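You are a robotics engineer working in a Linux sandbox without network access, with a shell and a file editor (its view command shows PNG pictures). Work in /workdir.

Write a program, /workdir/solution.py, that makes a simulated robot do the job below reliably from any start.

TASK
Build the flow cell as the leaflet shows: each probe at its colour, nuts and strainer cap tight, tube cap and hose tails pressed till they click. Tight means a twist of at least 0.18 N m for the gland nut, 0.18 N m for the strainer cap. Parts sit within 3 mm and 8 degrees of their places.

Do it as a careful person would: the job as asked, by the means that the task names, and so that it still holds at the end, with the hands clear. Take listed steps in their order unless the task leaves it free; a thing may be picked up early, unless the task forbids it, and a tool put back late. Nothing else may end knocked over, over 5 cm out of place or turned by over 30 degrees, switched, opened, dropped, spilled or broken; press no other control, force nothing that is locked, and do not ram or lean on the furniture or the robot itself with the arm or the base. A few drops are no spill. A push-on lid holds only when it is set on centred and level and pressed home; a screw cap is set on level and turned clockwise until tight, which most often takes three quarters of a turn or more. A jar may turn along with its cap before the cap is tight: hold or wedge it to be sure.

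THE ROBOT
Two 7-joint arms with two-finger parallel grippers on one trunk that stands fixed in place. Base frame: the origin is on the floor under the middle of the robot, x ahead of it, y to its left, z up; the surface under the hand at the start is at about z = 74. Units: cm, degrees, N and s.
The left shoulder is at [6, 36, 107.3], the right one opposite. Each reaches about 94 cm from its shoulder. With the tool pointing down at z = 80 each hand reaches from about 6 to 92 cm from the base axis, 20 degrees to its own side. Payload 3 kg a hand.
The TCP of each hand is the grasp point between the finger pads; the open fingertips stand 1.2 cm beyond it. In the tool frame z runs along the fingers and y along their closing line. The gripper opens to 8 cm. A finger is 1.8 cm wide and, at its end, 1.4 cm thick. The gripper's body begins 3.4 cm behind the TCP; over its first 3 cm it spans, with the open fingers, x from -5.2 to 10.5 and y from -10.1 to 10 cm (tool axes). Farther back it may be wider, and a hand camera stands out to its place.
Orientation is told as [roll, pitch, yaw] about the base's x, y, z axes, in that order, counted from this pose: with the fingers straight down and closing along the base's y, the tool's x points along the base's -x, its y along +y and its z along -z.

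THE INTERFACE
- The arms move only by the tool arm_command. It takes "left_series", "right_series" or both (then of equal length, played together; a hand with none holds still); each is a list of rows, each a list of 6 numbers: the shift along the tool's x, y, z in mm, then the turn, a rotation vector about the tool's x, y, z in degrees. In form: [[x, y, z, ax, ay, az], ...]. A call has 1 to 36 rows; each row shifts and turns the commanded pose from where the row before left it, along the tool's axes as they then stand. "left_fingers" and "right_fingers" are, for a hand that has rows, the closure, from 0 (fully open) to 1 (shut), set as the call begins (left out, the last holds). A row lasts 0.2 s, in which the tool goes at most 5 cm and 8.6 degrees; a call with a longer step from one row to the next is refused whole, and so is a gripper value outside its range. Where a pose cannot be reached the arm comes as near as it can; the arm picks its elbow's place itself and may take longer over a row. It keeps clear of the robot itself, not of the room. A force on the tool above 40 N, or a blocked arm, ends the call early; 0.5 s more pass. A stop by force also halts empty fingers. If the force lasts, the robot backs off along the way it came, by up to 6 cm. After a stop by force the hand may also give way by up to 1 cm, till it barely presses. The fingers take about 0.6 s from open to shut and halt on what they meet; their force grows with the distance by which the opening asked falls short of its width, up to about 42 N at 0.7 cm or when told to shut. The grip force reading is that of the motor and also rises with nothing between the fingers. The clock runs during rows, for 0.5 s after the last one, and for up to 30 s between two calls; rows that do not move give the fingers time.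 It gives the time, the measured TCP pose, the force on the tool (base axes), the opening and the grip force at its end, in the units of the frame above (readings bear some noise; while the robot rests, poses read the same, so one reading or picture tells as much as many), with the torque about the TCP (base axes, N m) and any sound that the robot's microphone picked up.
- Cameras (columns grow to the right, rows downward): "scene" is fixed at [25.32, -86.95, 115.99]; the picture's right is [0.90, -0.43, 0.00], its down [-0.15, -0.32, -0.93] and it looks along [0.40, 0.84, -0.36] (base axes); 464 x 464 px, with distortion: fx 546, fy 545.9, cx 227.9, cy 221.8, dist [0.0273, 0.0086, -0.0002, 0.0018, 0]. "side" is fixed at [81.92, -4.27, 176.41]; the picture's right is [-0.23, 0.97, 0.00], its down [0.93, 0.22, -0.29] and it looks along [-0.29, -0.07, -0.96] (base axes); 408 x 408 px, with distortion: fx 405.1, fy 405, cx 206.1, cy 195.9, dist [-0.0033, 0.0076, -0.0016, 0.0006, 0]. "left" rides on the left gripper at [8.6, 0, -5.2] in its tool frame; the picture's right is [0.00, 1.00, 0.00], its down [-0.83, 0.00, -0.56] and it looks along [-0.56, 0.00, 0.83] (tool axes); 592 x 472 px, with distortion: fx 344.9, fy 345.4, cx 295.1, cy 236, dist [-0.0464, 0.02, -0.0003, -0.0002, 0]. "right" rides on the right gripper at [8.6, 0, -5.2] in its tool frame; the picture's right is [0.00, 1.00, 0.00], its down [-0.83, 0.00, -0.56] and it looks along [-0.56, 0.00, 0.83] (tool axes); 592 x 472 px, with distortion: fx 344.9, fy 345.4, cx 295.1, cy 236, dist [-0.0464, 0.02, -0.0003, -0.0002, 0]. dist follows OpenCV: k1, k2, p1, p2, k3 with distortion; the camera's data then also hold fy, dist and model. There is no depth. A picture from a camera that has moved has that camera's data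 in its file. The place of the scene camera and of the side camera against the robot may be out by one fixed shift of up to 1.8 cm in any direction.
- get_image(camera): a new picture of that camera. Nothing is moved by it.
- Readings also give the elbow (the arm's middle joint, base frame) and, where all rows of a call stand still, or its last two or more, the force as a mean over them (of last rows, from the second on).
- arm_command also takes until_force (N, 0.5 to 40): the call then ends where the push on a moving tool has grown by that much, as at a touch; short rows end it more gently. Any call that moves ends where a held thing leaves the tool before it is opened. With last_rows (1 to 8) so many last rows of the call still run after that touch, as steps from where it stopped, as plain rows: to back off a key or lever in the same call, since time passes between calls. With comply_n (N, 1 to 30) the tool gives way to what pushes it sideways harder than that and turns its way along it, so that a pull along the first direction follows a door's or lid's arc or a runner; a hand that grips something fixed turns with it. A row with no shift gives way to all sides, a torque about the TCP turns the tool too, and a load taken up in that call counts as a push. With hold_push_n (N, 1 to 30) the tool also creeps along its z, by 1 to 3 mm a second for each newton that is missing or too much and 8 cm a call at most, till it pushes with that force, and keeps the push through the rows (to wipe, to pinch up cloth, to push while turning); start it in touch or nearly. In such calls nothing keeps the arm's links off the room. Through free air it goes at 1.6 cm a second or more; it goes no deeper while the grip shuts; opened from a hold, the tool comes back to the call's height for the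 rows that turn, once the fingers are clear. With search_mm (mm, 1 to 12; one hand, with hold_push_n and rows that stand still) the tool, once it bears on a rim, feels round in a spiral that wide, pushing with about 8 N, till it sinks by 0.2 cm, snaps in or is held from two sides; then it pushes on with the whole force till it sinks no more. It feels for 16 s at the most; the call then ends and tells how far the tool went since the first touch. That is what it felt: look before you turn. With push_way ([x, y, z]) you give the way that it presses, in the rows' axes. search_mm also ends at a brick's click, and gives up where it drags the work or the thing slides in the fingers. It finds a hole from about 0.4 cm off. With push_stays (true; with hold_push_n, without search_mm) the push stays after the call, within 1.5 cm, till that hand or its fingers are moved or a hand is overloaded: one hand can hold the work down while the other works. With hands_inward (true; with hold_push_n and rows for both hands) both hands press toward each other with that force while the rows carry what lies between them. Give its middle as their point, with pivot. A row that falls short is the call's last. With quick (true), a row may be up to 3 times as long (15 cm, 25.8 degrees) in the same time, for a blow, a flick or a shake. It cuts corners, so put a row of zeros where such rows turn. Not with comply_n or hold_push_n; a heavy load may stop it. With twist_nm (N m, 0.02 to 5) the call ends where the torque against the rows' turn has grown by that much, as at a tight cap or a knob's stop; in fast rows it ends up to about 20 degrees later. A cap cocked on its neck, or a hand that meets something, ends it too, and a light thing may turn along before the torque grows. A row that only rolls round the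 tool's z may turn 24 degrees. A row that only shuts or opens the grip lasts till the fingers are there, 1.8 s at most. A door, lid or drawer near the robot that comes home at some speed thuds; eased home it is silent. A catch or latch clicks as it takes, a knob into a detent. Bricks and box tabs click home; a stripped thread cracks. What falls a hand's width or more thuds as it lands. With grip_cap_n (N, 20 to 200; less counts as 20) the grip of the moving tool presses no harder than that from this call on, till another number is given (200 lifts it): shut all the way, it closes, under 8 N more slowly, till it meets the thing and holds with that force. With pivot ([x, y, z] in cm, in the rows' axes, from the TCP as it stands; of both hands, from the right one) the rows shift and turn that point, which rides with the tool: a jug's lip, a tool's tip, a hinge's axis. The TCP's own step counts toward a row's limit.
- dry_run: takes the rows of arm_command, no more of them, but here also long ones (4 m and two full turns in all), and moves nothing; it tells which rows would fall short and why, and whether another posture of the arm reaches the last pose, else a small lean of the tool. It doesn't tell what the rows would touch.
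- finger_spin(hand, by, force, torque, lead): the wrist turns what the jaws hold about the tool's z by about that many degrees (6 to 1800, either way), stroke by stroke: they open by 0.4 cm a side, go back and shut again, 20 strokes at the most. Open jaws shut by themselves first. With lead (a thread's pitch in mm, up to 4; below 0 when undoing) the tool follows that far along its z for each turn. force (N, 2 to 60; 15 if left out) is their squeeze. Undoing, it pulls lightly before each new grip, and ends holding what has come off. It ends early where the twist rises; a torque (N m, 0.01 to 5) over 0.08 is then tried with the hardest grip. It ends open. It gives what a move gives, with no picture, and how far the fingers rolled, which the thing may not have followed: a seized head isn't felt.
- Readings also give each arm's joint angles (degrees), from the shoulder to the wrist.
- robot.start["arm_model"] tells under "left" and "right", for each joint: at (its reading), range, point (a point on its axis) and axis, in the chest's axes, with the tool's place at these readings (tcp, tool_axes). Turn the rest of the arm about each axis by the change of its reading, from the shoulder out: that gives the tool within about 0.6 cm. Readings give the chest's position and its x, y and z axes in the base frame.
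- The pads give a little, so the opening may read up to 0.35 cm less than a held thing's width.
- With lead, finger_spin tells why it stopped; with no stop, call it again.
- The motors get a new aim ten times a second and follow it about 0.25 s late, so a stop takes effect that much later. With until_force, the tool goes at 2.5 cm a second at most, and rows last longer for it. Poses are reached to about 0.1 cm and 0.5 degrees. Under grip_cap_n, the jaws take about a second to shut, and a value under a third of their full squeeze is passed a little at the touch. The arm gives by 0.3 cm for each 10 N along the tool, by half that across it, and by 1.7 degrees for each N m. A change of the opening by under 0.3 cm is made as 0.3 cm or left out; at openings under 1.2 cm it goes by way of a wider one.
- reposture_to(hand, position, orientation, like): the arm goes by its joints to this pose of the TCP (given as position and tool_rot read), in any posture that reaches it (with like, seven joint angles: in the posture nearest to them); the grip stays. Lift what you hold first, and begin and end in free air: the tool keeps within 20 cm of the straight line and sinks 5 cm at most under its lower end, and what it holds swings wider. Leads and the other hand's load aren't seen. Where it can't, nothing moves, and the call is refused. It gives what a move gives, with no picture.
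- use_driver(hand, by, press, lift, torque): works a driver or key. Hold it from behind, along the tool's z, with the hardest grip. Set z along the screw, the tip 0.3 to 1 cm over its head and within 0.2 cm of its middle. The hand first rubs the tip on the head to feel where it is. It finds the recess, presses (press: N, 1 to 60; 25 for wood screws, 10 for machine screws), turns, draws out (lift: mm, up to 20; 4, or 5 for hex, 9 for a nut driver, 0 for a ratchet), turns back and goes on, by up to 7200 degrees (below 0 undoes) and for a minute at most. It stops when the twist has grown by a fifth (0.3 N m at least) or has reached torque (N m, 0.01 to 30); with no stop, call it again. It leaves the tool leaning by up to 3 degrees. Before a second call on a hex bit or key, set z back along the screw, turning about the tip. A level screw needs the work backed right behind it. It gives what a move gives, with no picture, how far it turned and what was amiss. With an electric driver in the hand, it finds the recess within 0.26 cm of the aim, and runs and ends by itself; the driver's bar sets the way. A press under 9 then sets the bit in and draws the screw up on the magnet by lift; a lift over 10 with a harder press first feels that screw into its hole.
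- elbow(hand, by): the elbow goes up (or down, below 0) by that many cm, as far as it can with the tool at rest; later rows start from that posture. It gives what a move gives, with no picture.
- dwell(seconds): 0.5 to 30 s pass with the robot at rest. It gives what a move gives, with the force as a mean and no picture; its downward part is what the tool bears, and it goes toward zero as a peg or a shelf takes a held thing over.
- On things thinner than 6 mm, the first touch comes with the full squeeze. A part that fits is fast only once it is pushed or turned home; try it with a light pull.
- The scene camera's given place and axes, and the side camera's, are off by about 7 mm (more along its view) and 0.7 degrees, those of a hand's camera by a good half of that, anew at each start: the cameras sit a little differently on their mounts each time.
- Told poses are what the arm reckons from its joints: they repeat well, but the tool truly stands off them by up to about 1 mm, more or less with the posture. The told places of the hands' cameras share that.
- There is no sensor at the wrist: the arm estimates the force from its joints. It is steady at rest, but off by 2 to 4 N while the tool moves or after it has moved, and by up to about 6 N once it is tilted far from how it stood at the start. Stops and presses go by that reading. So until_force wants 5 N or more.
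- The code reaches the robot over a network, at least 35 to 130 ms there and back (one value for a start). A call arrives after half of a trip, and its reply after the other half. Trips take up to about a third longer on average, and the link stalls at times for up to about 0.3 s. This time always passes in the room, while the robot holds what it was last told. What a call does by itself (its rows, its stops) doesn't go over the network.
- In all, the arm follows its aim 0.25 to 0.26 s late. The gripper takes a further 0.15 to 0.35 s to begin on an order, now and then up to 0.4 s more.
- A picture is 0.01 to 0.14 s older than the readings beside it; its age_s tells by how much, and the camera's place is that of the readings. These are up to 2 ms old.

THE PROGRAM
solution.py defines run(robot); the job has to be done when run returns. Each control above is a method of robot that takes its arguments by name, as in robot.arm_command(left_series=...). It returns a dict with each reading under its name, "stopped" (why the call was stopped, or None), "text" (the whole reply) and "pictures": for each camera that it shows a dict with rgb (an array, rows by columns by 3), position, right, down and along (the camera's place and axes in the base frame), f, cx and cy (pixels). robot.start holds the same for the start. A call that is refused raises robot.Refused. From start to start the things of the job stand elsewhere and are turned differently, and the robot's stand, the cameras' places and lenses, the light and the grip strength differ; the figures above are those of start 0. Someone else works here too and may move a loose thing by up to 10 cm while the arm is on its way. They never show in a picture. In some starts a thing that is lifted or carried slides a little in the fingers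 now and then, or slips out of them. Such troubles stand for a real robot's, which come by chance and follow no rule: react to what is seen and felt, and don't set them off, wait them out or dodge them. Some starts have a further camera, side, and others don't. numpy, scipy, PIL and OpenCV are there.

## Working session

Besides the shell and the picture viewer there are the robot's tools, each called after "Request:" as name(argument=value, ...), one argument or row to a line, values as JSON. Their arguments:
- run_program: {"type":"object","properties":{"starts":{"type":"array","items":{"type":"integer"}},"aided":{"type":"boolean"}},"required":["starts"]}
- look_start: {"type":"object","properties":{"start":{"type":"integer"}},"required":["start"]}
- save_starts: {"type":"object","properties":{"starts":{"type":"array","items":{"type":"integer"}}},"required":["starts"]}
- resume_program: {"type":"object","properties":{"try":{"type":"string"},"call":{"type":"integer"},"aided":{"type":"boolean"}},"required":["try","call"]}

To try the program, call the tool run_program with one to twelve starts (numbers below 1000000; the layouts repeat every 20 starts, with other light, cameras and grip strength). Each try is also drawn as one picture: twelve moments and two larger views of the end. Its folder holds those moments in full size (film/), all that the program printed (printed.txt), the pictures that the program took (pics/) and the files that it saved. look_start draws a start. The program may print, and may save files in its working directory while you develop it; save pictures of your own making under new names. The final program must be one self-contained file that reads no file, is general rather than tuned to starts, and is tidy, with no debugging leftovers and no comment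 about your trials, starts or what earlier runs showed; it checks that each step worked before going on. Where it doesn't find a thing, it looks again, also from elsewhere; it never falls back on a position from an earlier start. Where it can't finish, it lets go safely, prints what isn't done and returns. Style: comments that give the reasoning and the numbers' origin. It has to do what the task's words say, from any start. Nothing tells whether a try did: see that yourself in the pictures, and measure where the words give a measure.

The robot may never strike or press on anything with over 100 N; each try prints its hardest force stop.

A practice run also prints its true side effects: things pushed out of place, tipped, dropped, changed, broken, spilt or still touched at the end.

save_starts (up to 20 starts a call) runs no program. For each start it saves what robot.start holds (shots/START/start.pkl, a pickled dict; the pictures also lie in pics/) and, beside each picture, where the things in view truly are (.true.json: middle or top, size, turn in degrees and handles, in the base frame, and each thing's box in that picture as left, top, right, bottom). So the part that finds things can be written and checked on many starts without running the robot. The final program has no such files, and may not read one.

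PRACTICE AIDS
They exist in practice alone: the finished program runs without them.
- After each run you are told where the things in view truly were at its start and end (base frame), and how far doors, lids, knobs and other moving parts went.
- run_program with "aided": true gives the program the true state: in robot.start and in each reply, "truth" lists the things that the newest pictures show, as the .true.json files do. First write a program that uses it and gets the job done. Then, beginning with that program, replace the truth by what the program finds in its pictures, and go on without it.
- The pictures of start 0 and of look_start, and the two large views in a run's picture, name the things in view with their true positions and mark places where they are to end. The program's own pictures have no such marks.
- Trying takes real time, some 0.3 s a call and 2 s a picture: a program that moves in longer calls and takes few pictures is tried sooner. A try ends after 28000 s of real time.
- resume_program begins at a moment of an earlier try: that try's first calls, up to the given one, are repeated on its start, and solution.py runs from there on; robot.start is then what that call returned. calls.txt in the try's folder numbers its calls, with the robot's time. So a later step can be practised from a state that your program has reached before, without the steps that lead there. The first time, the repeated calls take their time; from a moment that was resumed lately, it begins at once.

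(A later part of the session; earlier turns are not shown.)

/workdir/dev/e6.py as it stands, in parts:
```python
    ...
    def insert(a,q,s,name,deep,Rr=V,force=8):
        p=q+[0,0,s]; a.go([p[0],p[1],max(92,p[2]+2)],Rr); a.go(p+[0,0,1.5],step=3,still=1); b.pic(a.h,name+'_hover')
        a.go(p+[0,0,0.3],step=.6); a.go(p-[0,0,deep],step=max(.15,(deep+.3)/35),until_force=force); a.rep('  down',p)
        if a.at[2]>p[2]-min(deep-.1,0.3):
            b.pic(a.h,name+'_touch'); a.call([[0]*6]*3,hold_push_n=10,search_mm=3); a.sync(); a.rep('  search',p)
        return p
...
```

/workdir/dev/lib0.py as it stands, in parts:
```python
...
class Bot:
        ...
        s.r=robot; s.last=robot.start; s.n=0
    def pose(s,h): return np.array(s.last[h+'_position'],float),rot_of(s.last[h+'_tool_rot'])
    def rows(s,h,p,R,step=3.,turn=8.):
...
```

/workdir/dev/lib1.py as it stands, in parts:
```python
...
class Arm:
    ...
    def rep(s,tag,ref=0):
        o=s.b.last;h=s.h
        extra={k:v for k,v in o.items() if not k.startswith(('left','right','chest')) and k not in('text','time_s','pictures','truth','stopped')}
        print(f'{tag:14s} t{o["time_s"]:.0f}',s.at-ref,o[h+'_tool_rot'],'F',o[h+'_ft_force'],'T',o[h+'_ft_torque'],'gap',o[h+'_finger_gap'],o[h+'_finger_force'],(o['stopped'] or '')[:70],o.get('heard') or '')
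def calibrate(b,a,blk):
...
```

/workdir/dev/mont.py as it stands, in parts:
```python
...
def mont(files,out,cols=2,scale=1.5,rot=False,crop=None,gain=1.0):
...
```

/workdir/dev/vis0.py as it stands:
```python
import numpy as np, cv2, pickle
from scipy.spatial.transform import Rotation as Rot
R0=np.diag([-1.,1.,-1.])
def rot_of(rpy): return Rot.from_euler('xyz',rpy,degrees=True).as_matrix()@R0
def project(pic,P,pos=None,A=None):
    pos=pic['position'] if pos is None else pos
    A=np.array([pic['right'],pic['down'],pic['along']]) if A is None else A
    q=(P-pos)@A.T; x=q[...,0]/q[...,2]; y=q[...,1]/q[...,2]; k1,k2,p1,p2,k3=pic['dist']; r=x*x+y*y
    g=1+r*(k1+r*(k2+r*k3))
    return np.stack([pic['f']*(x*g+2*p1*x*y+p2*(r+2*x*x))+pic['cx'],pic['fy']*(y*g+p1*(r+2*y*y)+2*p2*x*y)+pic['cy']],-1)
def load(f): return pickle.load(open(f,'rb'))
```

Request:
run_program(
  starts=[30,31,32,33,34,35,36,37,38,39],
  aided=true,
)

```text
start 30: the program ran to its end; ended at 95 s after 76 calls; force stops 0; side effects: none; picture: runs/009_start30/film.png
truly, at the start (base frame, cm): flow cell block middle [59.0, 8.5, 76.9], turned 25.0 degrees; probe seal middle [55.1, 42.3, 75.3], turned 11.0 degrees; acidity probe middle [67.9, 36.9, 78.9], turned -90.0 degrees; probe seal middle [52.6, 35.2, 75.3], turned -2.0 degrees; oxygen probe middle [67.8, 29.9, 78.9], turned -90.0 degrees; probe seal middle [55.8, 47.3, 75.3], turned -14.0 degrees; conductivity probe middle [67.9, 43.9, 78.9], turned -90.0 degrees; strainer screen middle [72.2, -28.3, 76.7], turned -65.0 degrees; sight tube middle [65.5, -17.9, 79.3], turned -90.0 degrees; meter float middle [65.5, -23.0, 75.4], turned 76.0 degrees; gland nut middle [63.9, 41.1, 75.8], turned -91.0 degrees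; gland nut middle [57.0, 37.8, 75.8], turned -148.0 degrees; gland nut middle [62.8, 28.4, 75.8], turned 89.0 degrees; strainer cap middle [59.3, -9.8, 76.1], turned -48.0 degrees; tube cap middle [56.9, -27.6, 75.2], turned -24.0 degrees; hose tail middle [52.2, -11.0, 76.7], turned -90.0 degrees
truly, at the end (base frame, cm): flow cell block middle [59.0, 8.5, 76.9], turned 25.0 degrees; probe seal middle [55.1, 42.3, 75.3], turned 11.0 degrees; acidity probe middle [67.9, 36.9, 78.9], turned -90.0 degrees; probe seal middle [52.6, 35.2, 75.3], turned -2.0 degrees; oxygen probe middle [67.8, 29.9, 78.9], turned -90.0 degrees; probe seal middle [55.8, 47.3, 75.3], turned -14.0 degrees; conductivity probe middle [67.9, 43.9, 78.9], turned -90.0 degrees; strainer screen middle [72.2, -28.3, 76.7], turned -65.0 degrees; sight tube middle [65.5, -17.9, 79.3], turned -90.0 degrees; meter float middle [65.5, -23.0, 75.4], turned 76.0 degrees; gland nut middle [63.9, 41.1, 75.8], turned -91.0 degrees; gland nut middle [57.0, 37.8, 75.8], turned -148.0 degrees; gland nut middle [62.8, 28.4, 75.8], turned 89.0 degrees; strainer cap middle [59.3, -9.8, 76.1], turned -48.0 degrees; tube cap middle [56.9, -27.6, 75.2], turned -24.0 degrees; hose tail middle [52.2, -11.0, 76.7], turned -90.0 degrees

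start 31: the program ran to its end; ended at 100 s after 76 calls; force stops 0; side effects: none; picture: runs/009_start31/film.png
truly, at the start (base frame, cm): flow cell block middle [53.8, -6.8, 76.9], turned -108.0 degrees; probe seal middle [73.4, 10.1, 74.8], turned -60.0 degrees; acidity probe middle [68.1, 23.0, 78.9], turned -90.0 degrees; probe seal middle [50.3, 36.2, 74.8], turned -130.0 degrees; oxygen probe middle [68.1, 16.0, 78.9], turned -90.0 degrees; probe seal middle [70.8, 19.3, 75.3], turned 102.0 degrees; conductivity probe middle [68.1, 30.0, 78.9], turned -90.0 degrees; strainer screen middle [67.0, -43.7, 77.2], turned 64.0 degrees; sight tube middle [68.1, -37.0, 79.3], turned -90.0 degrees; meter float middle [73.4, -24.5, 74.9], turned -56.0 degrees; gland nut middle [56.7, 32.3, 75.8], turned -4.0 degrees; gland nut middle [58.6, 22.3, 75.8], turned 123.0 degrees; gland nut middle [59.7, 15.0, 75.8], turned -169.0 degrees; strainer cap middle [65.9, -30.4, 76.1], turned 156.0 degrees; tube cap middle [61.5, -45.3, 75.2], turned -74.0 degrees; hose tail middle [54.0, -28.4, 75.4], turned 131.0 degrees
truly, at the end (base frame, cm): flow cell block middle [53.8, -6.8, 76.9], turned -108.0 degrees; probe seal middle [73.4, 10.1, 74.8], turned -60.0 degrees; acidity probe middle [68.1, 23.0, 78.9], turned -90.0 degrees; probe seal middle [50.3, 36.2, 74.8], turned -130.0 degrees; oxygen probe middle [68.1, 16.0, 78.9], turned -90.0 degrees; probe seal middle [70.8, 19.3, 75.3], turned 102.0 degrees; conductivity probe middle [68.1, 30.0, 78.9], turned -90.0 degrees; strainer screen middle [67.0, -43.7, 77.2], turned 64.0 degrees; sight tube middle [68.1, -37.0, 79.3], turned -90.0 degrees; meter float middle [73.4, -24.5, 74.9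], turned -56.0 degrees; gland nut middle [56.7, 32.3, 75.8], turned -4.0 degrees; gland nut middle [58.6, 22.3, 75.8], turned 123.0 degrees; gland nut middle [59.7, 15.0, 75.8], turned -169.0 degrees; strainer cap middle [65.9, -30.4, 76.1], turned 156.0 degrees; tube cap middle [61.5, -45.3, 75.2], turned -74.0 degrees; hose tail middle [54.0, -28.4, 75.4], turned 131.0 degrees

start 32: the program ran to its end; ended at 100 s after 76 calls; force stops 0; side effects: none; picture: runs/009_start32/film.png
truly, at the start (base frame, cm): flow cell block middle [67.7, -6.7, 76.9], turned -93.0 degrees; probe seal middle [73.1, 20.9, 74.8], turned -116.0 degrees; acidity probe middle [68.1, 23.0, 78.9], turned -90.0 degrees; probe seal middle [50.1, 32.6, 74.8], turned -98.0 degrees; oxygen probe middle [68.1, 16.0, 78.9], turned -90.0 degrees; probe seal middle [73.3, 12.8, 74.8], turned -126.0 degrees; conductivity probe middle [68.1, 30.0, 78.9], turned -90.0 degrees; strainer screen middle [66.6, -32.3, 77.2], turned 27.0 degrees; sight tube middle [67.6, -36.5, 79.3], turned -94.0 degrees; meter float middle [55.7, -46.4, 75.4], turned -165.0 degrees; gland nut middle [64.1, 27.8, 75.8], turned 2.0 degrees; gland nut middle [61.5, 23.0, 75.8], turned -90.0 degrees; gland nut middle [57.8, 15.4, 75.8], turned -15.0 degrees; strainer cap middle [58.9, -32.5, 76.1], turned -95.0 degrees; tube cap middle [65.6, -42.6, 75.2], turned 130.0 degrees; hose tail middle [49.6, -29.0, 74.9], turned 176.0 degrees
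truly, at the end (base frame, cm): flow cell block middle [67.7, -6.7, 76.9], turned -93.0 degrees; probe seal middle [73.1, 20.9, 74.8], turned -116.0 degrees; acidity probe middle [68.1, 23.0, 78.9], turned -90.0 degrees; probe seal middle [50.1, 32.6, 74.8], turned -98.0 degrees; oxygen probe middle [68.1, 16.0, 78.9], turned -90.0 degrees; probe seal middle [73.3, 12.8, 74.8], turned -126.0 degrees; conductivity probe middle [68.1, 30.0, 78.9], turned -90.0 degrees; strainer screen middle [66.6, -32.3, 77.2], turned 27.0 degrees; sight tube middle [67.6, -36.5, 79.3], turned -94.0 degrees; meter float middle [55.7, -46.4, 75.4], turned -165.0 degrees; gland nut middle [64.1, 27.8, 75.8], turned 2.0 degrees; gland nut middle [61.5, 23.0, 75.8], turned -90.0 degrees; gland nut middle [57.8, 15.4, 75.8], turned -15.0 degrees; strainer cap middle [58.9, -32.5, 76.1], turned -95.0 degrees; tube cap middle [65.6, -42.6, 75.2], turned 130.0 degrees; hose tail middle [49.6, -29.0, 74.9], turned 176.0 degrees

start 33: the program ran to its end; ended at 97 s after 76 calls; force stops 0; side effects: none; picture: runs/009_start33/film.png
truly, at the start (base frame, cm): flow cell block middle [70.0, 13.8, 76.9], turned -83.0 degrees; probe seal middle [61.1, 41.8, 75.3], turned 104.0 degrees; acidity probe middle [73.1, 43.0, 78.9], turned -90.0 degrees; probe seal middle [59.9, 45.8, 75.3], turned -15.0 degrees; oxygen probe middle [73.1, 36.0, 78.9], turned -90.0 degrees; probe seal middle [72.6, 56.2, 74.8], turned 101.0 degrees; conductivity probe middle [73.1, 50.0, 78.9], turned -90.0 degrees; strainer screen middle [73.2, -24.3, 77.2], turned 135.0 degrees; sight tube middle [73.1, -17.0, 79.3], turned -90.0 degrees; meter float middle [72.1, -20.8, 75.4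], turned -157.0 degrees; gland nut middle [66.4, 51.6, 75.8], turned 31.0 degrees; gland nut middle [68.6, 45.1, 75.8], turned -85.0 degrees; gland nut middle [62.5, 36.9, 75.8], turned -29.0 degrees; strainer cap middle [67.6, -11.5, 76.1], turned -41.0 degrees; tube cap middle [65.4, -18.5, 75.2], turned 76.0 degrees; hose tail middle [54.8, -6.2, 75.1], turned 179.0 degrees
truly, at the end (base frame, cm): flow cell block middle [70.0, 13.8, 76.9], turned -83.0 degrees; probe seal middle [61.1, 41.8, 75.3], turned 104.0 degrees; acidity probe middle [73.1, 43.0, 78.9], turned -90.0 degrees; probe seal middle [59.9, 45.8, 75.3], turned -15.0 degrees; oxygen probe middle [73.1, 36.0, 78.9], turned -90.0 degrees; probe seal middle [72.6, 56.2, 74.8], turned 101.0 degrees; conductivity probe middle [73.1, 50.0, 78.9], turned -90.0 degrees; strainer screen middle [73.2, -24.3, 77.2], turned 135.0 degrees; sight tube middle [73.1, -17.0, 79.3], turned -90.0 degrees; meter float middle [72.1, -20.8, 75.4], turned -157.0 degrees; gland nut middle [66.4, 51.6, 75.8], turned 31.0 degrees; gland nut middle [68.6, 45.1, 75.8], turned -85.0 degrees; gland nut middle [62.5, 36.9, 75.8], turned -29.0 degrees; strainer cap middle [67.6, -11.5, 76.1], turned -41.0 degrees; tube cap middle [65.4, -18.5, 75.2], turned 76.0 degrees; hose tail middle [54.8, -6.2, 75.1], turned 179.0 degrees

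start 34: the program ran to its end; ended at 93 s after 76 calls; force stops 0; side effects: none; picture: runs/009_start34/film.png
truly, at the start (base frame, cm): flow cell block middle [61.1, -5.9, 76.9], turned -133.0 degrees; probe seal middle [49.8, 27.0, 74.8], turned -175.0 degrees; acidity probe middle [69.6, 23.2, 78.9], turned -89.0 degrees; probe seal middle [58.0, 30.5, 75.3], turned -95.0 degrees; oxygen probe middle [69.7, 16.2, 78.9], turned -89.0 degrees; probe seal middle [51.6, 17.2, 74.8], turned 83.0 degrees; conductivity probe middle [69.4, 30.2, 78.9], turned -89.0 degrees; strainer screen middle [68.6, -42.8, 77.2], turned 98.0 degrees; sight tube middle [67.8, -38.9, 79.3], turned -104.0 degrees; meter float middle [70.5, -36.0, 75.4], turned 149.0 degrees; gland nut middle [63.4, 31.3, 75.8], turned 101.0 degrees; gland nut middle [63.0, 23.0, 75.8], turned -89.0 degrees; gland nut middle [63.1, 16.0, 75.8], turned -89.0 degrees; strainer cap middle [58.8, -34.9, 76.1], turned 127.0 degrees; tube cap middle [63.1, -43.2, 75.2], turned 150.0 degrees; hose tail middle [50.0, -23.9, 74.9], turned -82.0 degrees
truly, at the end (base frame, cm): flow cell block middle [61.1, -5.9, 76.9], turned -133.0 degrees; probe seal middle [49.8, 27.0, 74.8], turned -175.0 degrees; acidity probe middle [69.6, 23.2, 78.9], turned -89.0 degrees; probe seal middle [58.0, 30.5, 75.3], turned -95.0 degrees; oxygen probe middle [69.7, 16.2, 78.9], turned -89.0 degrees; probe seal middle [51.6, 17.2, 74.8], turned 83.0 degrees; conductivity probe middle [69.4, 30.2, 78.9], turned -89.0 degrees; strainer screen middle [68.6, -42.8, 77.2], turned 98.0 degrees; sight tube middle [67.8, -38.9, 79.3], turned -104.0 degrees; meter float middle [70.5, -36.0, 75.4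], turned 149.0 degrees; gland nut middle [63.4, 31.3, 75.8], turned 101.0 degrees; gland nut middle [63.0, 23.0, 75.8], turned -89.0 degrees; gland nut middle [63.1, 16.0, 75.8], turned -89.0 degrees; strainer cap middle [58.8, -34.9, 76.1], turned 127.0 degrees; tube cap middle [63.1, -43.2, 75.2], turned 150.0 degrees; hose tail middle [50.0, -23.9, 74.9], turned -82.0 degrees

start 35: the program ran to its end; ended at 95 s after 76 calls; force stops 0; side effects: none; picture: runs/009_start35/film.png
truly, at the start (base frame, cm): flow cell block middle [65.6, -1.4, 76.9], turned -24.0 degrees; probe seal middle [64.9, 45.3, 74.8], turned -13.0 degrees; acidity probe middle [74.8, 28.7, 78.9], turned -93.0 degrees; probe seal middle [58.8, 21.4, 75.3], turned 80.0 degrees; oxygen probe middle [74.5, 21.7, 78.9], turned -93.0 degrees; probe seal middle [56.9, 31.8, 74.8], turned -92.0 degrees; conductivity probe middle [75.2, 35.7, 78.9], turned -93.0 degrees; strainer screen middle [58.5, -22.4, 76.7], turned -168.0 degrees; sight tube middle [75.0, -31.6, 79.3], turned -103.0 degrees; meter float middle [76.7, -21.9, 75.4], turned 21.0 degrees; gland nut middle [69.4, 35.1, 75.8], turned 102.0 degrees; gland nut middle [68.3, 29.0, 75.8], turned -93.0 degrees; gland nut middle [67.9, 22.0, 75.8], turned -93.0 degrees; strainer cap middle [68.9, -24.3, 76.1], turned -31.0 degrees; tube cap middle [64.2, -30.2, 75.2], turned 143.0 degrees; hose tail middle [63.8, -21.8, 76.7], turned -103.0 degrees
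truly, at the end (base frame, cm): flow cell block middle [65.6, -1.4, 76.9], turned -24.0 degrees; probe seal middle [64.9, 45.3, 74.8], turned -13.0 degrees; acidity probe middle [74.8, 28.7, 78.9], turned -93.0 degrees; probe seal middle [58.8, 21.4, 75.3], turned 80.0 degrees; oxygen probe middle [74.5, 21.7, 78.9], turned -93.0 degrees; probe seal middle [56.9, 31.8, 74.8], turned -92.0 degrees; conductivity probe middle [75.2, 35.7, 78.9], turned -93.0 degrees; strainer screen middle [58.5, -22.4, 76.7], turned -168.0 degrees; sight tube middle [75.0, -31.6, 79.3], turned -103.0 degrees; meter float middle [76.7, -21.9, 75.4], turned 21.0 degrees; gland nut middle [69.4, 35.1, 75.8], turned 102.0 degrees; gland nut middle [68.3, 29.0, 75.8], turned -93.0 degrees; gland nut middle [67.9, 22.0, 75.8], turned -93.0 degrees; strainer cap middle [68.9, -24.3, 76.1], turned -31.0 degrees; tube cap middle [64.2, -30.2, 75.2], turned 143.0 degrees; hose tail middle [63.8, -21.8, 76.7], turned -103.0 degrees

start 36: the program ran to its end; ended at 97 s after 76 calls; force stops 0; side effects: none; picture: runs/009_start36/film.png
truly, at the start (base frame, cm): flow cell block middle [59.8, 3.7, 76.9], turned -173.0 degrees; probe seal middle [70.5, 43.8, 75.3], turned -55.0 degrees; acidity probe middle [68.1, 33.0, 78.9], turned -90.0 degrees; probe seal middle [73.4, 32.0, 74.8], turned 147.0 degrees; oxygen probe middle [68.1, 26.0, 78.9], turned -90.0 degrees; probe seal middle [49.8, 40.8, 74.8], turned 113.0 degrees; conductivity probe middle [68.1, 40.0, 78.9], turned -90.0 degrees; strainer screen middle [56.6, -25.4, 77.2], turned 27.0 degrees; sight tube middle [66.8, -27.8, 79.3], turned -91.0 degrees; meter float middle [53.3, -38.4, 75.4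], turned 180.0 degrees; gland nut middle [62.8, 39.6, 75.8], turned -74.0 degrees; gland nut middle [63.5, 33.3, 75.8], turned 28.0 degrees; gland nut middle [61.2, 24.5, 75.8], turned 35.0 degrees; strainer cap middle [61.5, -24.7, 76.1], turned -119.0 degrees; tube cap middle [64.5, -36.4, 75.2], turned 100.0 degrees; hose tail middle [58.3, -13.7, 74.9], turned -86.0 degrees
truly, at the end (base frame, cm): flow cell block middle [59.8, 3.7, 76.9], turned -173.0 degrees; probe seal middle [70.5, 43.8, 75.3], turned -55.0 degrees; acidity probe middle [68.1, 33.0, 78.9], turned -90.0 degrees; probe seal middle [73.4, 32.0, 74.8], turned 147.0 degrees; oxygen probe middle [68.1, 26.0, 78.9], turned -90.0 degrees; probe seal middle [49.8, 40.8, 74.8], turned 113.0 degrees; conductivity probe middle [68.1, 40.0, 78.9], turned -90.0 degrees; strainer screen middle [56.6, -25.4, 77.2], turned 27.0 degrees; sight tube middle [66.8, -27.8, 79.3], turned -91.0 degrees; meter float middle [53.3, -38.4, 75.4], turned 180.0 degrees; gland nut middle [62.8, 39.6, 75.8], turned -74.0 degrees; gland nut middle [63.5, 33.3, 75.8], turned 28.0 degrees; gland nut middle [61.2, 24.5, 75.8], turned 35.0 degrees; strainer cap middle [61.5, -24.7, 76.1], turned -119.0 degrees; tube cap middle [64.5, -36.4, 75.2], turned 100.0 degrees; hose tail middle [58.3, -13.7, 74.9], turned -86.0 degrees

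start 37: the program ran to its end; ended at 97 s after 76 calls; force stops 0; side effects: none; picture: runs/009_start37/film.png
truly, at the start (base frame, cm): flow cell block middle [58.4, -0.5, 76.9], turned 3.0 degrees; probe seal middle [50.3, 33.2, 74.8], turned 136.0 degrees; acidity probe middle [67.9, 21.5, 78.9], turned -92.0 degrees; probe seal middle [56.7, 36.5, 74.8], turned -44.0 degrees; oxygen probe middle [67.7, 14.5, 78.9], turned -92.0 degrees; probe seal middle [53.4, 19.2, 75.3], turned -80.0 degrees; conductivity probe middle [68.2, 28.4, 78.9], turned -92.0 degrees; strainer screen middle [50.2, -23.5, 76.7], turned 136.0 degrees; sight tube middle [69.0, -38.2, 79.3], turned -91.0 degrees; meter float middle [66.5, -46.0, 75.4], turned -135.0 degrees; gland nut middle [58.2, 30.0, 75.8], turned -46.0 degrees; gland nut middle [59.7, 22.9, 75.8], turned -33.0 degrees; gland nut middle [57.1, 12.8, 75.8], turned 109.0 degrees; strainer cap middle [64.0, -32.3, 76.1], turned -61.0 degrees; tube cap middle [60.4, -47.6, 75.2], turned 82.0 degrees; hose tail middle [56.7, -27.8, 75.4], turned -83.0 degrees
truly, at the end (base frame, cm): flow cell block middle [58.4, -0.5, 76.9], turned 3.0 degrees; probe seal middle [50.3, 33.2, 74.8], turned 136.0 degrees; acidity probe middle [67.9, 21.5, 78.9], turned -92.0 degrees; probe seal middle [56.7, 36.5, 74.8], turned -44.0 degrees; oxygen probe middle [67.7, 14.5, 78.9], turned -92.0 degrees; probe seal middle [53.4, 19.2, 75.3], turned -80.0 degrees; conductivity probe middle [68.2, 28.4, 78.9], turned -92.0 degrees; strainer screen middle [50.2, -23.5, 76.7], turned 136.0 degrees; sight tube middle [69.0, -38.2, 79.3], turned -91.0 degrees; meter float middle [66.5, -46.0, 75.4], turned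 -135.0 degrees; gland nut middle [58.2, 30.0, 75.8], turned -46.0 degrees; gland nut middle [59.7, 22.9, 75.8], turned -33.0 degrees; gland nut middle [57.1, 12.8, 75.8], turned 109.0 degrees; strainer cap middle [64.0, -32.3, 76.1], turned -61.0 degrees; tube cap middle [60.4, -47.6, 75.2], turned 82.0 degrees; hose tail middle [56.7, -27.8, 75.4], turned -83.0 degrees

start 38: the program ran to its end; ended at 94 s after 76 calls; force stops 0; side effects: none; picture: runs/009_start38/film.png
truly, at the start (base frame, cm): flow cell block middle [69.5, -7.9, 76.9], turned -90.0 degrees; probe seal middle [65.5, 9.9, 74.8], turned -99.0 degrees; acidity probe middle [73.1, 23.0, 78.9], turned -90.0 degrees; probe seal middle [65.5, 36.1, 74.8], turned -164.0 degrees; oxygen probe middle [73.1, 16.0, 78.9], turned -90.0 degrees; probe seal middle [57.9, 33.4, 75.3], turned -180.0 degrees; conductivity probe middle [73.1, 30.0, 78.9], turned -90.0 degrees; strainer screen middle [74.5, -46.5, 77.2], turned 39.0 degrees; sight tube middle [73.8, -36.4, 79.3], turned -81.0 degrees; meter float middle [71.2, -30.5, 75.4], turned 137.0 degrees; gland nut middle [68.2, 28.7, 75.8], turned 63.0 degrees; gland nut middle [66.5, 23.0, 75.8], turned -90.0 degrees; gland nut middle [66.5, 16.0, 75.8], turned -90.0 degrees; strainer cap middle [66.6, -32.9, 76.1], turned -81.0 degrees; tube cap middle [69.5, -43.3, 75.2], turned 128.0 degrees; hose tail middle [61.8, -27.0, 75.5], turned -69.0 degrees
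truly, at the end (base frame, cm): flow cell block middle [69.5, -7.9, 76.9], turned -90.0 degrees; probe seal middle [65.5, 9.9, 74.8], turned -99.0 degrees; acidity probe middle [73.1, 23.0, 78.9], turned -90.0 degrees; probe seal middle [65.5, 36.1, 74.8], turned -164.0 degrees; oxygen probe middle [73.1, 16.0, 78.9], turned -90.0 degrees; probe seal middle [57.9, 33.4, 75.3], turned -180.0 degrees; conductivity probe middle [73.1, 30.0, 78.9], turned -90.0 degrees; strainer screen middle [74.5, -46.5, 77.2], turned 39.0 degrees; sight tube middle [73.8, -36.4, 79.3], turned -81.0 degrees; meter float middle [71.2, -30.5, 75.4], turned 137.0 degrees; gland nut middle [68.2, 28.7, 75.8], turned 63.0 degrees; gland nut middle [66.5, 23.0, 75.8], turned -90.0 degrees; gland nut middle [66.5, 16.0, 75.8], turned -90.0 degrees; strainer cap middle [66.6, -32.9, 76.1], turned -81.0 degrees; tube cap middle [69.5, -43.3, 75.2], turned 128.0 degrees; hose tail middle [61.8, -27.0, 75.5], turned -69.0 degrees

start 39: the program ran to its end; ended at 97 s after 76 calls; force stops 0; side effects: none; picture: runs/009_start39/film.png
truly, at the start (base frame, cm): flow cell block middle [65.3, 3.3, 76.9], turned -105.0 degrees; probe seal middle [49.5, 40.6, 74.8], turned 56.0 degrees; acidity probe middle [68.1, 33.0, 78.9], turned -90.0 degrees; probe seal middle [48.2, 22.4, 74.8], turned 76.0 degrees; oxygen probe middle [68.1, 26.0, 78.9], turned -90.0 degrees; probe seal middle [73.4, 31.2, 74.8], turned -119.0 degrees; conductivity probe middle [68.1, 40.0, 78.9], turned -90.0 degrees; strainer screen middle [60.1, -32.8, 77.2], turned -19.0 degrees; sight tube middle [68.9, -27.5, 79.3], turned -88.0 degrees; meter float middle [69.2, -34.4, 75.4],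 turned -44.0 degrees; gland nut middle [58.5, 39.0, 75.8], turned -7.0 degrees; gland nut middle [61.5, 33.0, 75.8], turned -90.0 degrees; gland nut middle [61.9, 27.6, 75.8], turned -154.0 degrees; strainer cap middle [59.5, -24.5, 76.1], turned 177.0 degrees; tube cap middle [64.3, -36.6, 75.2], turned 92.0 degrees; hose tail middle [57.6, -18.6, 75.4], turned 126.0 degrees
truly, at the end (base frame, cm): flow cell block middle [65.3, 3.3, 76.9], turned -105.0 degrees; probe seal middle [49.5, 40.6, 74.8], turned 56.0 degrees; acidity probe middle [68.1, 33.0, 78.9], turned -90.0 degrees; probe seal middle [48.2, 22.4, 74.8], turned 76.0 degrees; oxygen probe middle [68.1, 26.0, 78.9], turned -90.0 degrees; probe seal middle [73.4, 31.2, 74.8], turned -119.0 degrees; conductivity probe middle [68.1, 40.0, 78.9], turned -90.0 degrees; strainer screen middle [60.1, -32.8, 77.2], turned -19.0 degrees; sight tube middle [68.9, -27.5, 79.3], turned -88.0 degrees; meter float middle [69.2, -34.4, 75.4], turned -44.0 degrees; gland nut middle [58.5, 39.0, 75.8], turned -7.0 degrees; gland nut middle [61.5, 33.0, 75.8], turned -90.0 degrees; gland nut middle [61.9, 27.6, 75.8], turned -154.0 degrees; strainer cap middle [59.5, -24.5, 76.1], turned 177.0 degrees; tube cap middle [64.3, -36.6, 75.2], turned 92.0 degrees; hose tail middle [57.6, -18.6, 75.4], turned 126.0 degrees
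```

```bash
cd /workdir; mkdir -p data; for s in $(seq 20 39); do ln -sfn ../runs/$(ls runs | grep -E "^00[89]_start$s$") data/$s; done; python3 dev/mont.py data/{20..39}/right_s2.pkl -r -s 0.62 -c 5 -g 1.15
```

```text
(no output)
```

View /workdir/v/m.png

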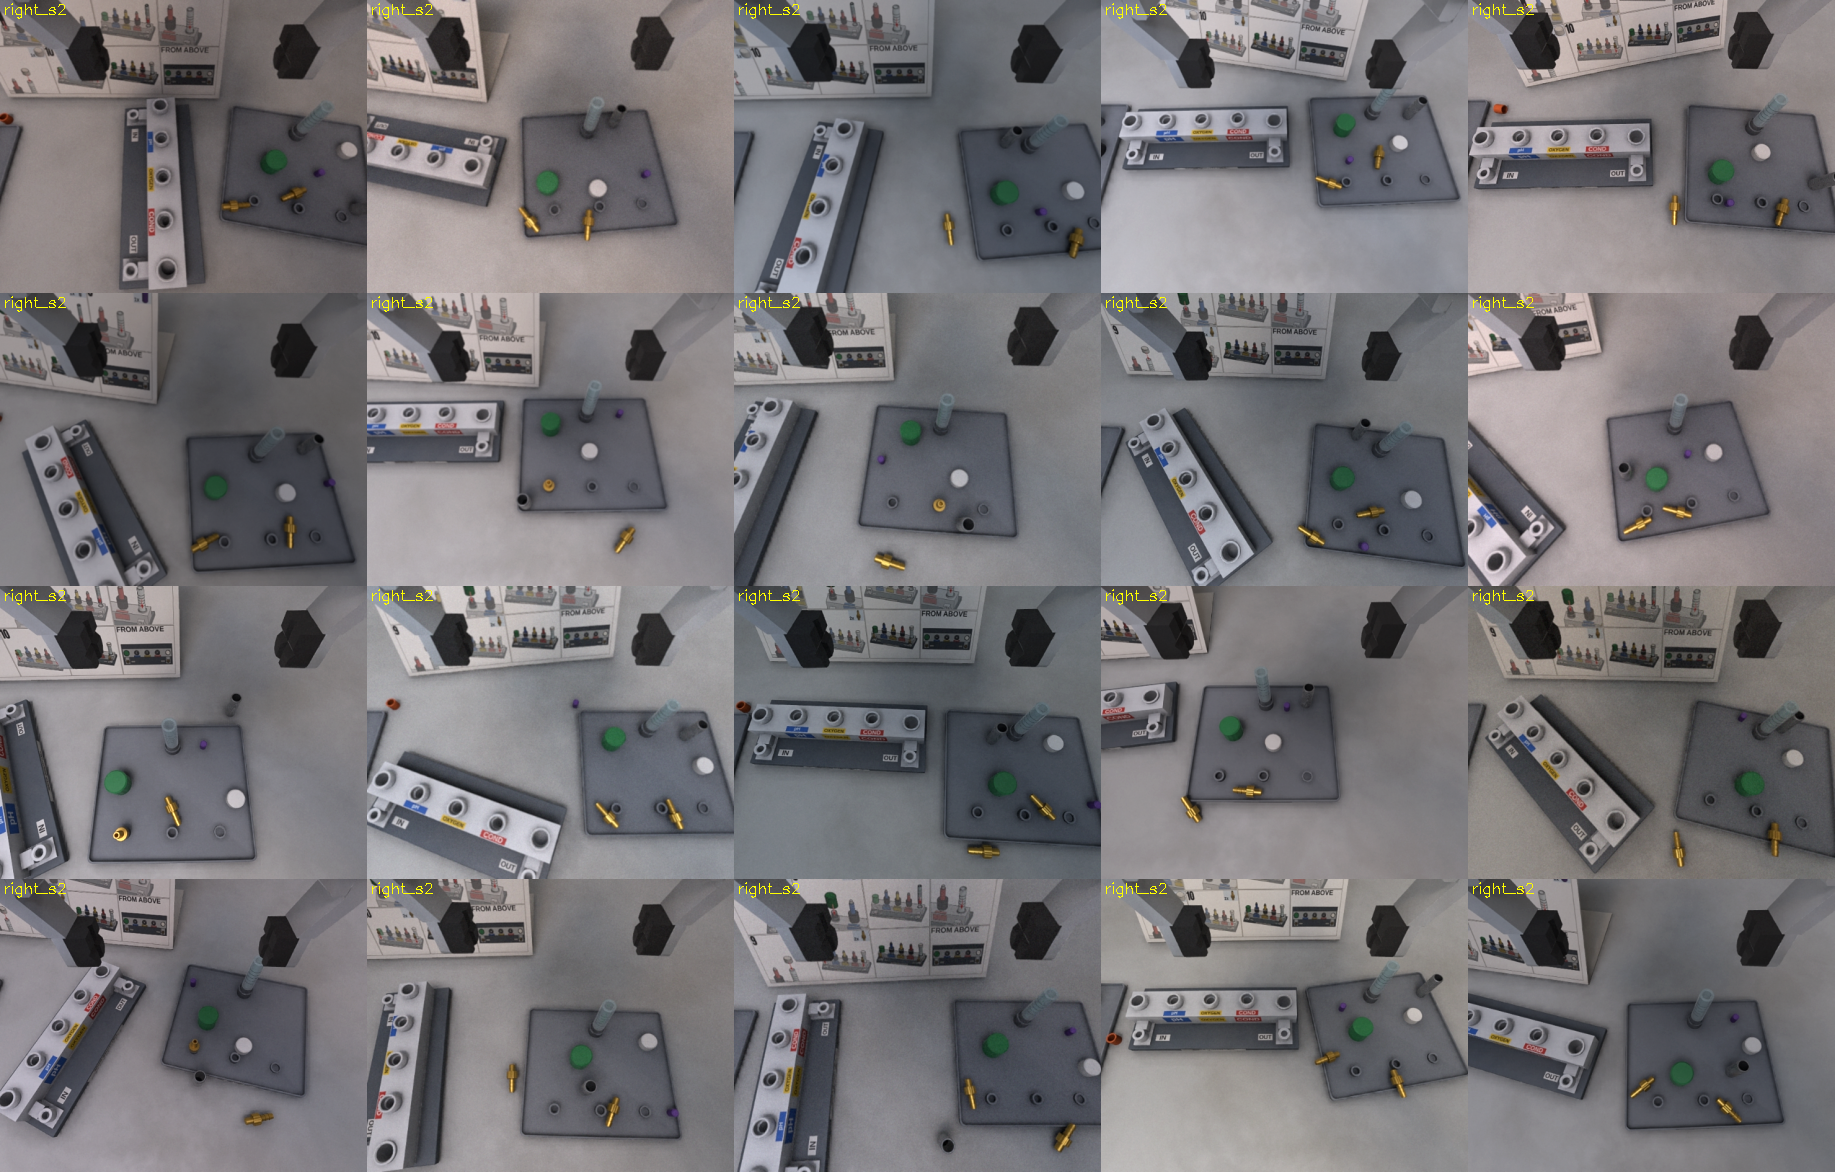

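```bash
cd /workdir; cat > dev/data.py <<'E'
import pickle,glob,os,sys,numpy as np,cv2
sys.path.insert(0,'/workdir/dev')
from vis0 import project,rot_of
from mont import mont
def load(f): return pickle.load(open(f,'rb'))
def start(s): return load(f'/workdir/data/{s}/start.pk')
def crop(im,uv,half,scale):
    M=np.float32([[scale,0,(half-uv[0])*scale],[0,scale,(half-uv[1])*scale]])
    return cv2.warpAffine(im,M,(int(2*half*scale),)*2,flags=cv2.INTER_CUBIC)
E
python3 - <<'E'
import sys; sys.path.insert(0,'dev')
from data import *
np.set_printoptions(precision=3,suppress=True,linewidth=160)
for s in (20,21,22,23,31):
  for h in('left','right'):
    d=load(f'data/{s}/{h}_c0.pkl'); p=d['pic']; R=rot_of(d['last'][h+'_tool_rot']); t=np.array(d['last'][h+'_position'])
    print(s,h,R.T@(p['position']-t),R.T@p['along'],R.T@p['right'],p['rgb'].shape,p['f'],p['cx'],p['cy'],p['dist'][:2])
ims=[]
for n in ['strainer screen','tube cap','gland nut','sight tube']:
  for s in (20,25,28,31,34,35):
    T=start(s)['truth']; i=[t['name'] for t in T].index(n); h='left' if n=='gland nut' else 'right'
    d=load(f'data/{s}/{h}_p{i}.pkl'); uv=project(d['pic'],np.array(T[i]['centre']))
    ims.append(crop(d['pic']['rgb'][:,:,::-1],uv,90 if n=='sight tube' else 60,1.6 if n=='sight tube' else 2.4)[::-1,::-1])
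mont(ims,'v/m.png',6,1,gain=1.4)
E
```

```text
20 left [ 8.63   0.088 -5.167] [-0.562  0.001  0.827] [0.002 1.    0.   ] (472, 592, 3) 344.9 295.1 236.0 [-0.046  0.02 ]
20 right [ 8.609  0.11  -5.282] [-0.563  0.001  0.827] [0.001 1.    0.   ] (472, 592, 3) 344.9 295.1 236.0 [-0.046  0.02 ]
21 left [ 8.683  0.078 -5.225] [-0.561  0.     0.828] [ 0.  1. -0.] (472, 592, 3) 344.9 295.1 236.0 [-0.046  0.02 ]
21 right [ 8.622  0.082 -5.226] [-0.561 -0.     0.828] [-0.  1.  0.] (472, 592, 3) 344.9 295.1 236.0 [-0.046  0.02 ]
22 left [ 8.709 -0.022 -5.17 ] [-0.563  0.001  0.827] [ 0.     1.    -0.001] (472, 592, 3) 344.9 295.1 236.0 [-0.046  0.02 ]
22 right [ 8.744 -0.04  -5.238] [-0.563  0.002  0.826] [ 0.001  1.    -0.002] (472, 592, 3) 344.9 295.1 236.0 [-0.046  0.02 ]
23 left [ 8.692  0.002 -5.193] [-0.562 -0.001  0.827] [-0.001  1.     0.   ] (472, 592, 3) 344.9 295.1 236.0 [-0.046  0.02 ]
23 right [ 8.739 -0.019 -5.269] [-0.563  0.     0.827] [-0.002  1.    -0.001] (472, 592, 3) 344.9 295.1 236.0 [-0.046  0.02 ]
31 left [ 8.558  0.036 -5.237] [-0.561  0.001  0.828] [-0.     1.    -0.002] (472, 592, 3) 344.9 295.1 236.0 [-0.046  0.02 ]
31 right [ 8.529 -0.003 -5.303] [-0.561  0.001  0.828] [ 0.001  1.    -0.   ] (472, 592, 3) 344.9 295.1 236.0 [-0.046  0.02 ]
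```

View /workdir/v/m.png

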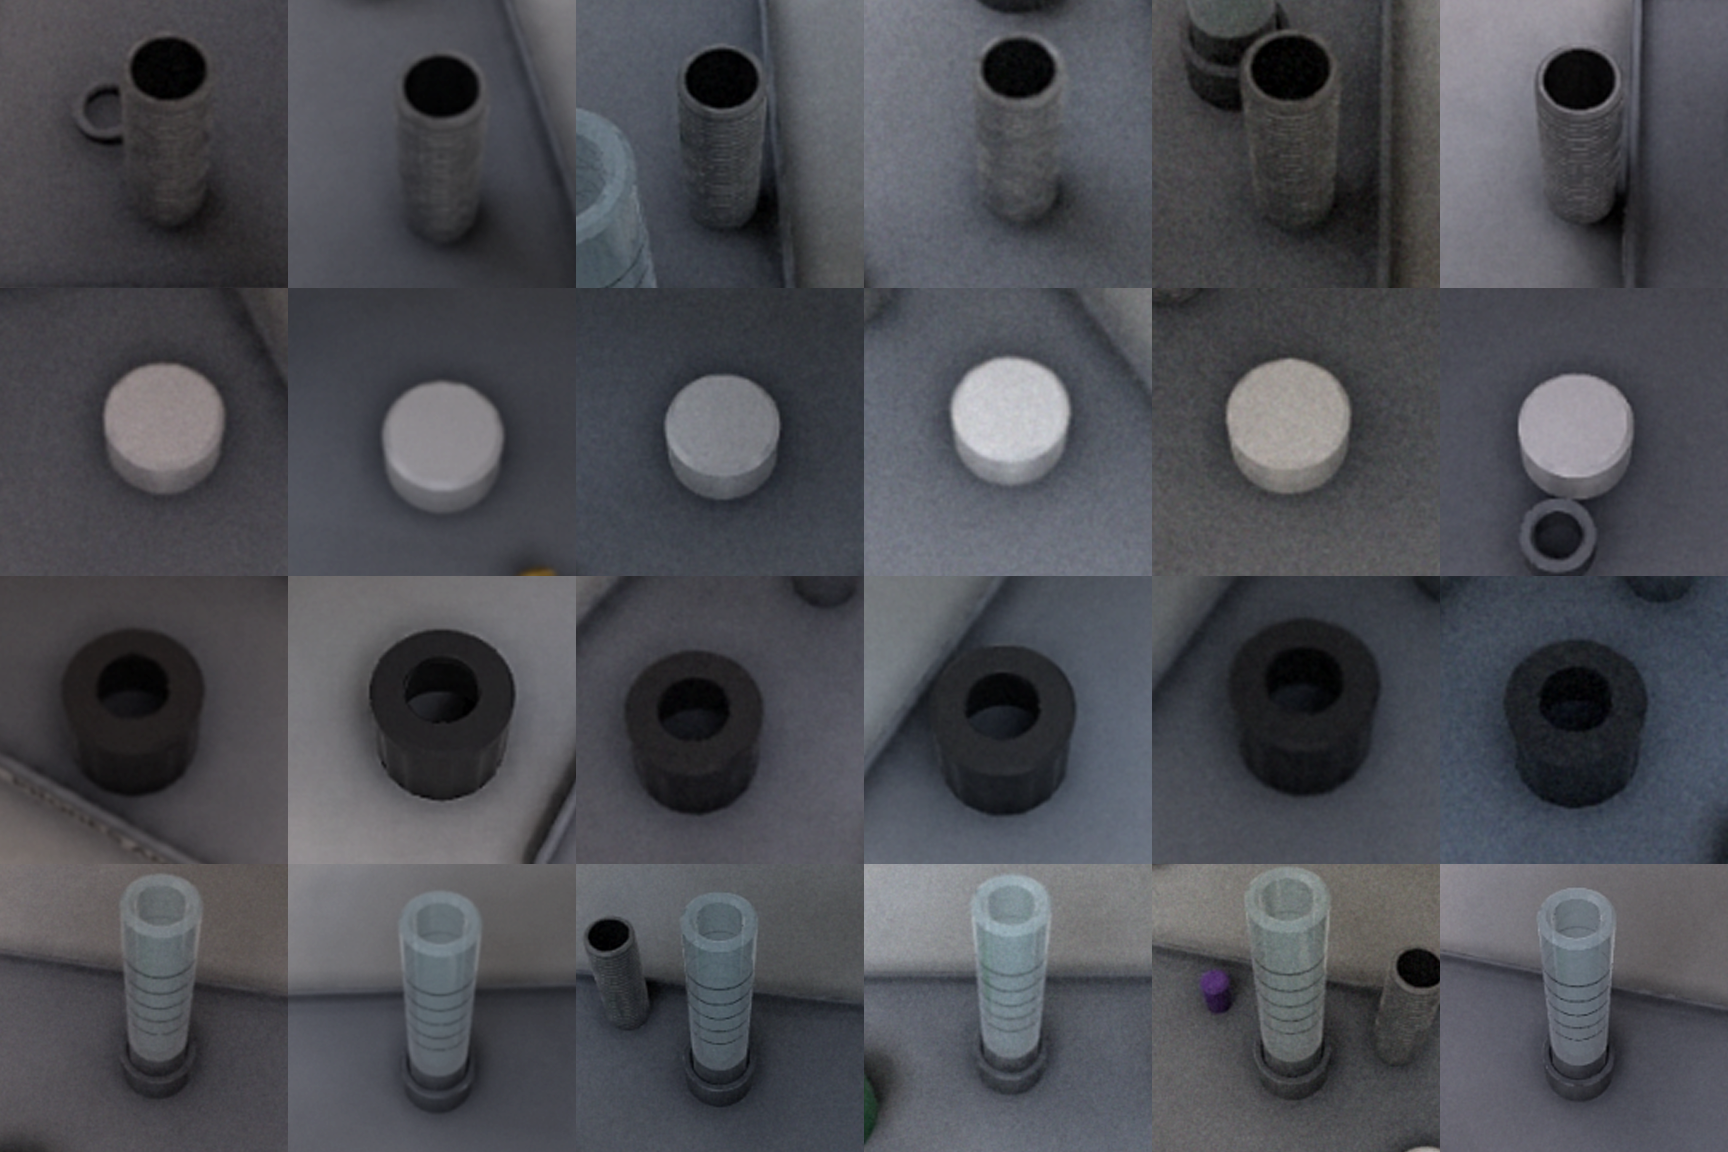

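```bash
cd /workdir; python3 - <<'E'
import sys; sys.path.insert(0,'dev')
from data import *
np.set_printoptions(precision=4,suppress=True,linewidth=160)
A=[];B=[]
for s in range(20,40):
  st=start(s)
  for h in('left','right'):
    p=st['pictures'][h]; R=rot_of(st[h+'_tool_rot']); t=np.array(st[h+'_position'])
    A.append(np.r_[R.T@(p['position']-t),R.T@p['along'],p['f'],p['cx'],p['cy']])
A=np.array(A); print(A.mean(0),A.std(0))
for nm in ['s0','s1','s2','s3','c0','c1','c2','c3','p5','p13']:
  B=[]
  for s in range(20,40):
    for h in('left','right'):
      try: d=load(f'data/{s}/{h}_{nm}.pkl')
      except Exception: continue
      p=d['pic']; R=rot_of(d['last'][h+'_tool_rot']); t=np.array(d['last'][h+'_position'])
      B.append([np.linalg.norm(R.T@(p['position']-t)-A.mean(0)[:3]),p['age_s'],'out of reach' in d['last']['text']])
  B=np.array(B); print(nm,B.mean(0),B.max(0))
print([ (s,list(start(s)['pictures'])) for s in (20,21,22,23)])
print(np.array([start(s)['left_position']+start(s)['right_position'] for s in range(20,40)]).round(0))
E
```

```text
[  8.6562   0.0077  -5.2375  -0.5623   0.0005   0.827  344.9    295.1    236.    ] [0.0591 0.0609 0.0277 0.0007 0.0009 0.0005 0.     0.     0.    ]
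s0 [0.0885 0.0512 0.    ] [0.1542 0.119  0.    ]
s1 [0.0859 0.052  0.    ] [0.1918 0.124  0.    ]
s2 [0.0859 0.0507 0.    ] [0.1255 0.124  0.    ]
s3 [0.087  0.0529 0.    ] [0.1389 0.129  0.    ]
c0 [0.0877 0.0525 0.025 ] [0.1472 0.131  1.    ]
c1 [0.0826 0.0522 0.05  ] [0.1668 0.13   1.    ]
c2 [0.0866 0.053  0.025 ] [0.1514 0.124  1.    ]
c3 [0.0874 0.0513 0.025 ] [0.1553 0.128  1.    ]
p5 [0.0838 0.0461 0.    ] [0.1649 0.11   0.    ]
p13 [0.0978 0.0517 0.    ] [0.1627 0.129  0.    ]
[(20, ['scene', 'right', 'left', 'side']), (21, ['scene', 'right', 'left', 'side']), (22, ['scene', 'right', 'left', 'side']), (23, ['scene', 'right', 'left', 'side'])]
[[ 52.  20. 104.  60. -30. 104.]
 [ 46.  30. 106.  57. -20. 103.]
 [ 49.  26. 103.  65. -26. 100.]
 [ 60.  30. 101.  53. -17. 105.]
 [ 65.  23. 106.  61. -33. 107.]
 [ 55.  26. 103.  47. -24.  99.]
 [ 49.  32. 102.  59. -17.  99.]
 [ 57.  37. 106.  63. -14. 109.]
 [ 53.  22. 100.  59. -22. 108.]
 [ 59.  36. 102.  62. -17. 102.]
 [ 52.  42. 101.  48.  -5. 100.]
 [ 60.  24. 100.  55. -24. 102.]
 [ 51.  24. 101.  60. -27. 109.]
 [ 55.  43. 105.  41.  -3. 106.]
 [ 64.  24. 108.  59. -19. 102.]
 [ 53.  22. 103.  57. -21. 102.]
 [ 53.  30. 104.  63. -20. 102.]
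 [ 57.  22. 104.  53. -16.  99.]
 [ 54.  29. 106.  63. -19. 110.]
 [ 57.  27. 106.  51. -11. 101.]]
```

```bash
cd /workdir; python3 - <<'E'
import sys; sys.path.insert(0,'dev')
from data import *
np.set_printoptions(precision=3,suppress=True,linewidth=160)
m=np.array([8.656,0,-5.237])
for s in (22,31):
  for h in('left',):
    st=start(s); L=[('start',dict(pic=st['pictures'][h],last=st))]+[(f[-6:-4],load(f)) for f in sorted(glob.glob(f'data/{s}/{h}_*.pkl'))[:12]]
    for n,d in L:
      p=d['pic']; R=rot_of(d['last'][h+'_tool_rot']); t=np.array(d['last'][h+'_position'])
      e=p['position']-t-R@m; print(s,n,'base',e,'tool',R.T@e,R.T@p['along'],t)
E
```

```text
22 start base [-0.053 -0.025 -0.012] tool [ 0.053 -0.025  0.012] [-0.563  0.002  0.827] [ 48.94  26.2  103.48]
22 c0 base [-0.063 -0.022 -0.057] tool [ 0.053 -0.022  0.067] [-0.563  0.001  0.827] [57.06 -5.56 96.08]
22 c1 base [-0.055 -0.043  0.006] tool [-0.042 -0.055 -0.014] [-0.561  0.001  0.828] [57.74 -5.48 94.14]
22 c2 base [-0.03 -0.04 -0.04] tool [-0.01  -0.049  0.039] [-0.562  0.     0.827] [57.82 -5.55 90.42]
22 c3 base [-0.044 -0.058 -0.021] tool [ 0.065 -0.022  0.032] [-0.562  0.001  0.827] [58.19 -5.08 92.29]
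22 p1 base [-0.028 -0.074 -0.032] tool [-0.026 -0.074  0.032] [-0.561  0.     0.828] [56.38 19.11 87.58]
22 10 base [-0.031 -0.027 -0.007] tool [ 0.04  -0.008  0.007] [-0.562  0.002  0.827] [61.71 31.47 87.69]
22 11 base [-0.059 -0.029 -0.042] tool [-0.019 -0.063  0.042] [-0.562 -0.     0.827] [60.58 21.87 87.57]
22 12 base [-0.052 -0.046 -0.027] tool [ 0.052 -0.046  0.027] [-0.562  0.001  0.827] [61.9  16.76 87.62]
22 p2 base [-0.022 -0.057 -0.002] tool [ 0.047 -0.038  0.002] [-0.563  0.001  0.827] [67.19 21.95 88.43]
22 p3 base [-0.039 -0.075 -0.007] tool [-0.067 -0.051  0.007] [-0.561  0.     0.828] [56.39 36.4  87.61]
22 p4 base [-0.023 -0.015 -0.022] tool [ 0.023 -0.015  0.022] [-0.563  0.001  0.827] [67.29 14.94 88.47]
22 p5 base [-0.051 -0.08  -0.032] tool [-0.013 -0.094  0.032] [-0.562  0.002  0.827] [51.32 19.03 87.66]
31 start base [ 0.056  0.035 -0.017] tool [-0.056  0.035  0.017] [-0.562  0.     0.827] [60.49 23.69 99.69]
31 c0 base [ 0.097  0.036 -0.017] tool [-0.098  0.036  0.   ] [-0.561  0.001  0.828] [53.16 -6.87 96.06]
31 c1 base [ 0.025  0.015 -0.011] tool [0.013 0.025 0.013] [-0.562  0.     0.827] [53.81 -6.78 94.18]
31 c2 base [ 0.069  0.025 -0.037] tool [-0.034  0.067  0.034] [-0.562 -0.001  0.827] [53.93 -6.91 90.51]
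31 c3 base [ 0.087  0.059 -0.007] tool [-0.104 -0.002 -0.012] [-0.562  0.001  0.827] [54.29 -6.45 92.34]
31 p1 base [ 0.061  0.016 -0.052] tool [-0.036  0.052  0.052] [-0.561  0.001  0.827] [73.41 10.09 87.57]
31 10 base [0.078 0.018 0.008] tool [-0.076 -0.024 -0.008] [-0.562  0.001  0.827] [56.73 32.32 87.65]
31 11 base [ 0.057  0.031 -0.007] tool [0.021 0.062 0.007] [-0.562  0.001  0.827] [58.59 22.3  87.6 ]
31 12 base [ 0.087  0.031 -0.012] tool [-0.087  0.031  0.012] [-0.562  0.001  0.827] [59.75 15.03 87.63]
31 p2 base [0.09  0.027 0.008] tool [-0.091 -0.022 -0.008] [-0.562  0.001  0.827] [68.11 23.04 88.43]
31 p3 base [ 0.039  0.041 -0.017] tool [0.034 0.046 0.017] [-0.562 -0.     0.828] [50.33 36.24 87.52]
31 p4 base [0.078 0.064 0.013] tool [-0.078  0.064 -0.013] [-0.563 -0.001  0.826] [68.07 16.   88.43]
31 p5 base [0.068 0.033 0.003] tool [-0.031  0.069 -0.003] [-0.561 -0.     0.828] [70.78 19.34 87.61]
```

```bash
cd /workdir; python3 - <<'E'
import sys; sys.path.insert(0,'dev')
from data import *
ims=[]
for f,k in [('data/22/left_c0.pkl',(400,310,592,472)),('data/22/left_c1.pkl',(320,310,512,472)),('data/22/left_c3.pkl',(200,310,392,472)),('data/31/right_c0.pkl',(0,310,192,472)),('runs/006_start2/acidity_hover.pkl',(200,310,392,472)),('runs/006_start2/nut0_hover.pkl',(200,310,392,472))]:
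    im=load(f)['pic']['rgb'][k[1]:k[3],k[0]:k[2],::-1]
    im=cv2.resize(im,None,fx=3,fy=3,interpolation=cv2.INTER_CUBIC); im=(255*(im/255.)**0.7).astype(np.uint8); ims.append(im)
mont(ims,'v/m.png',3,1)
E
```

```text
(no output)
```

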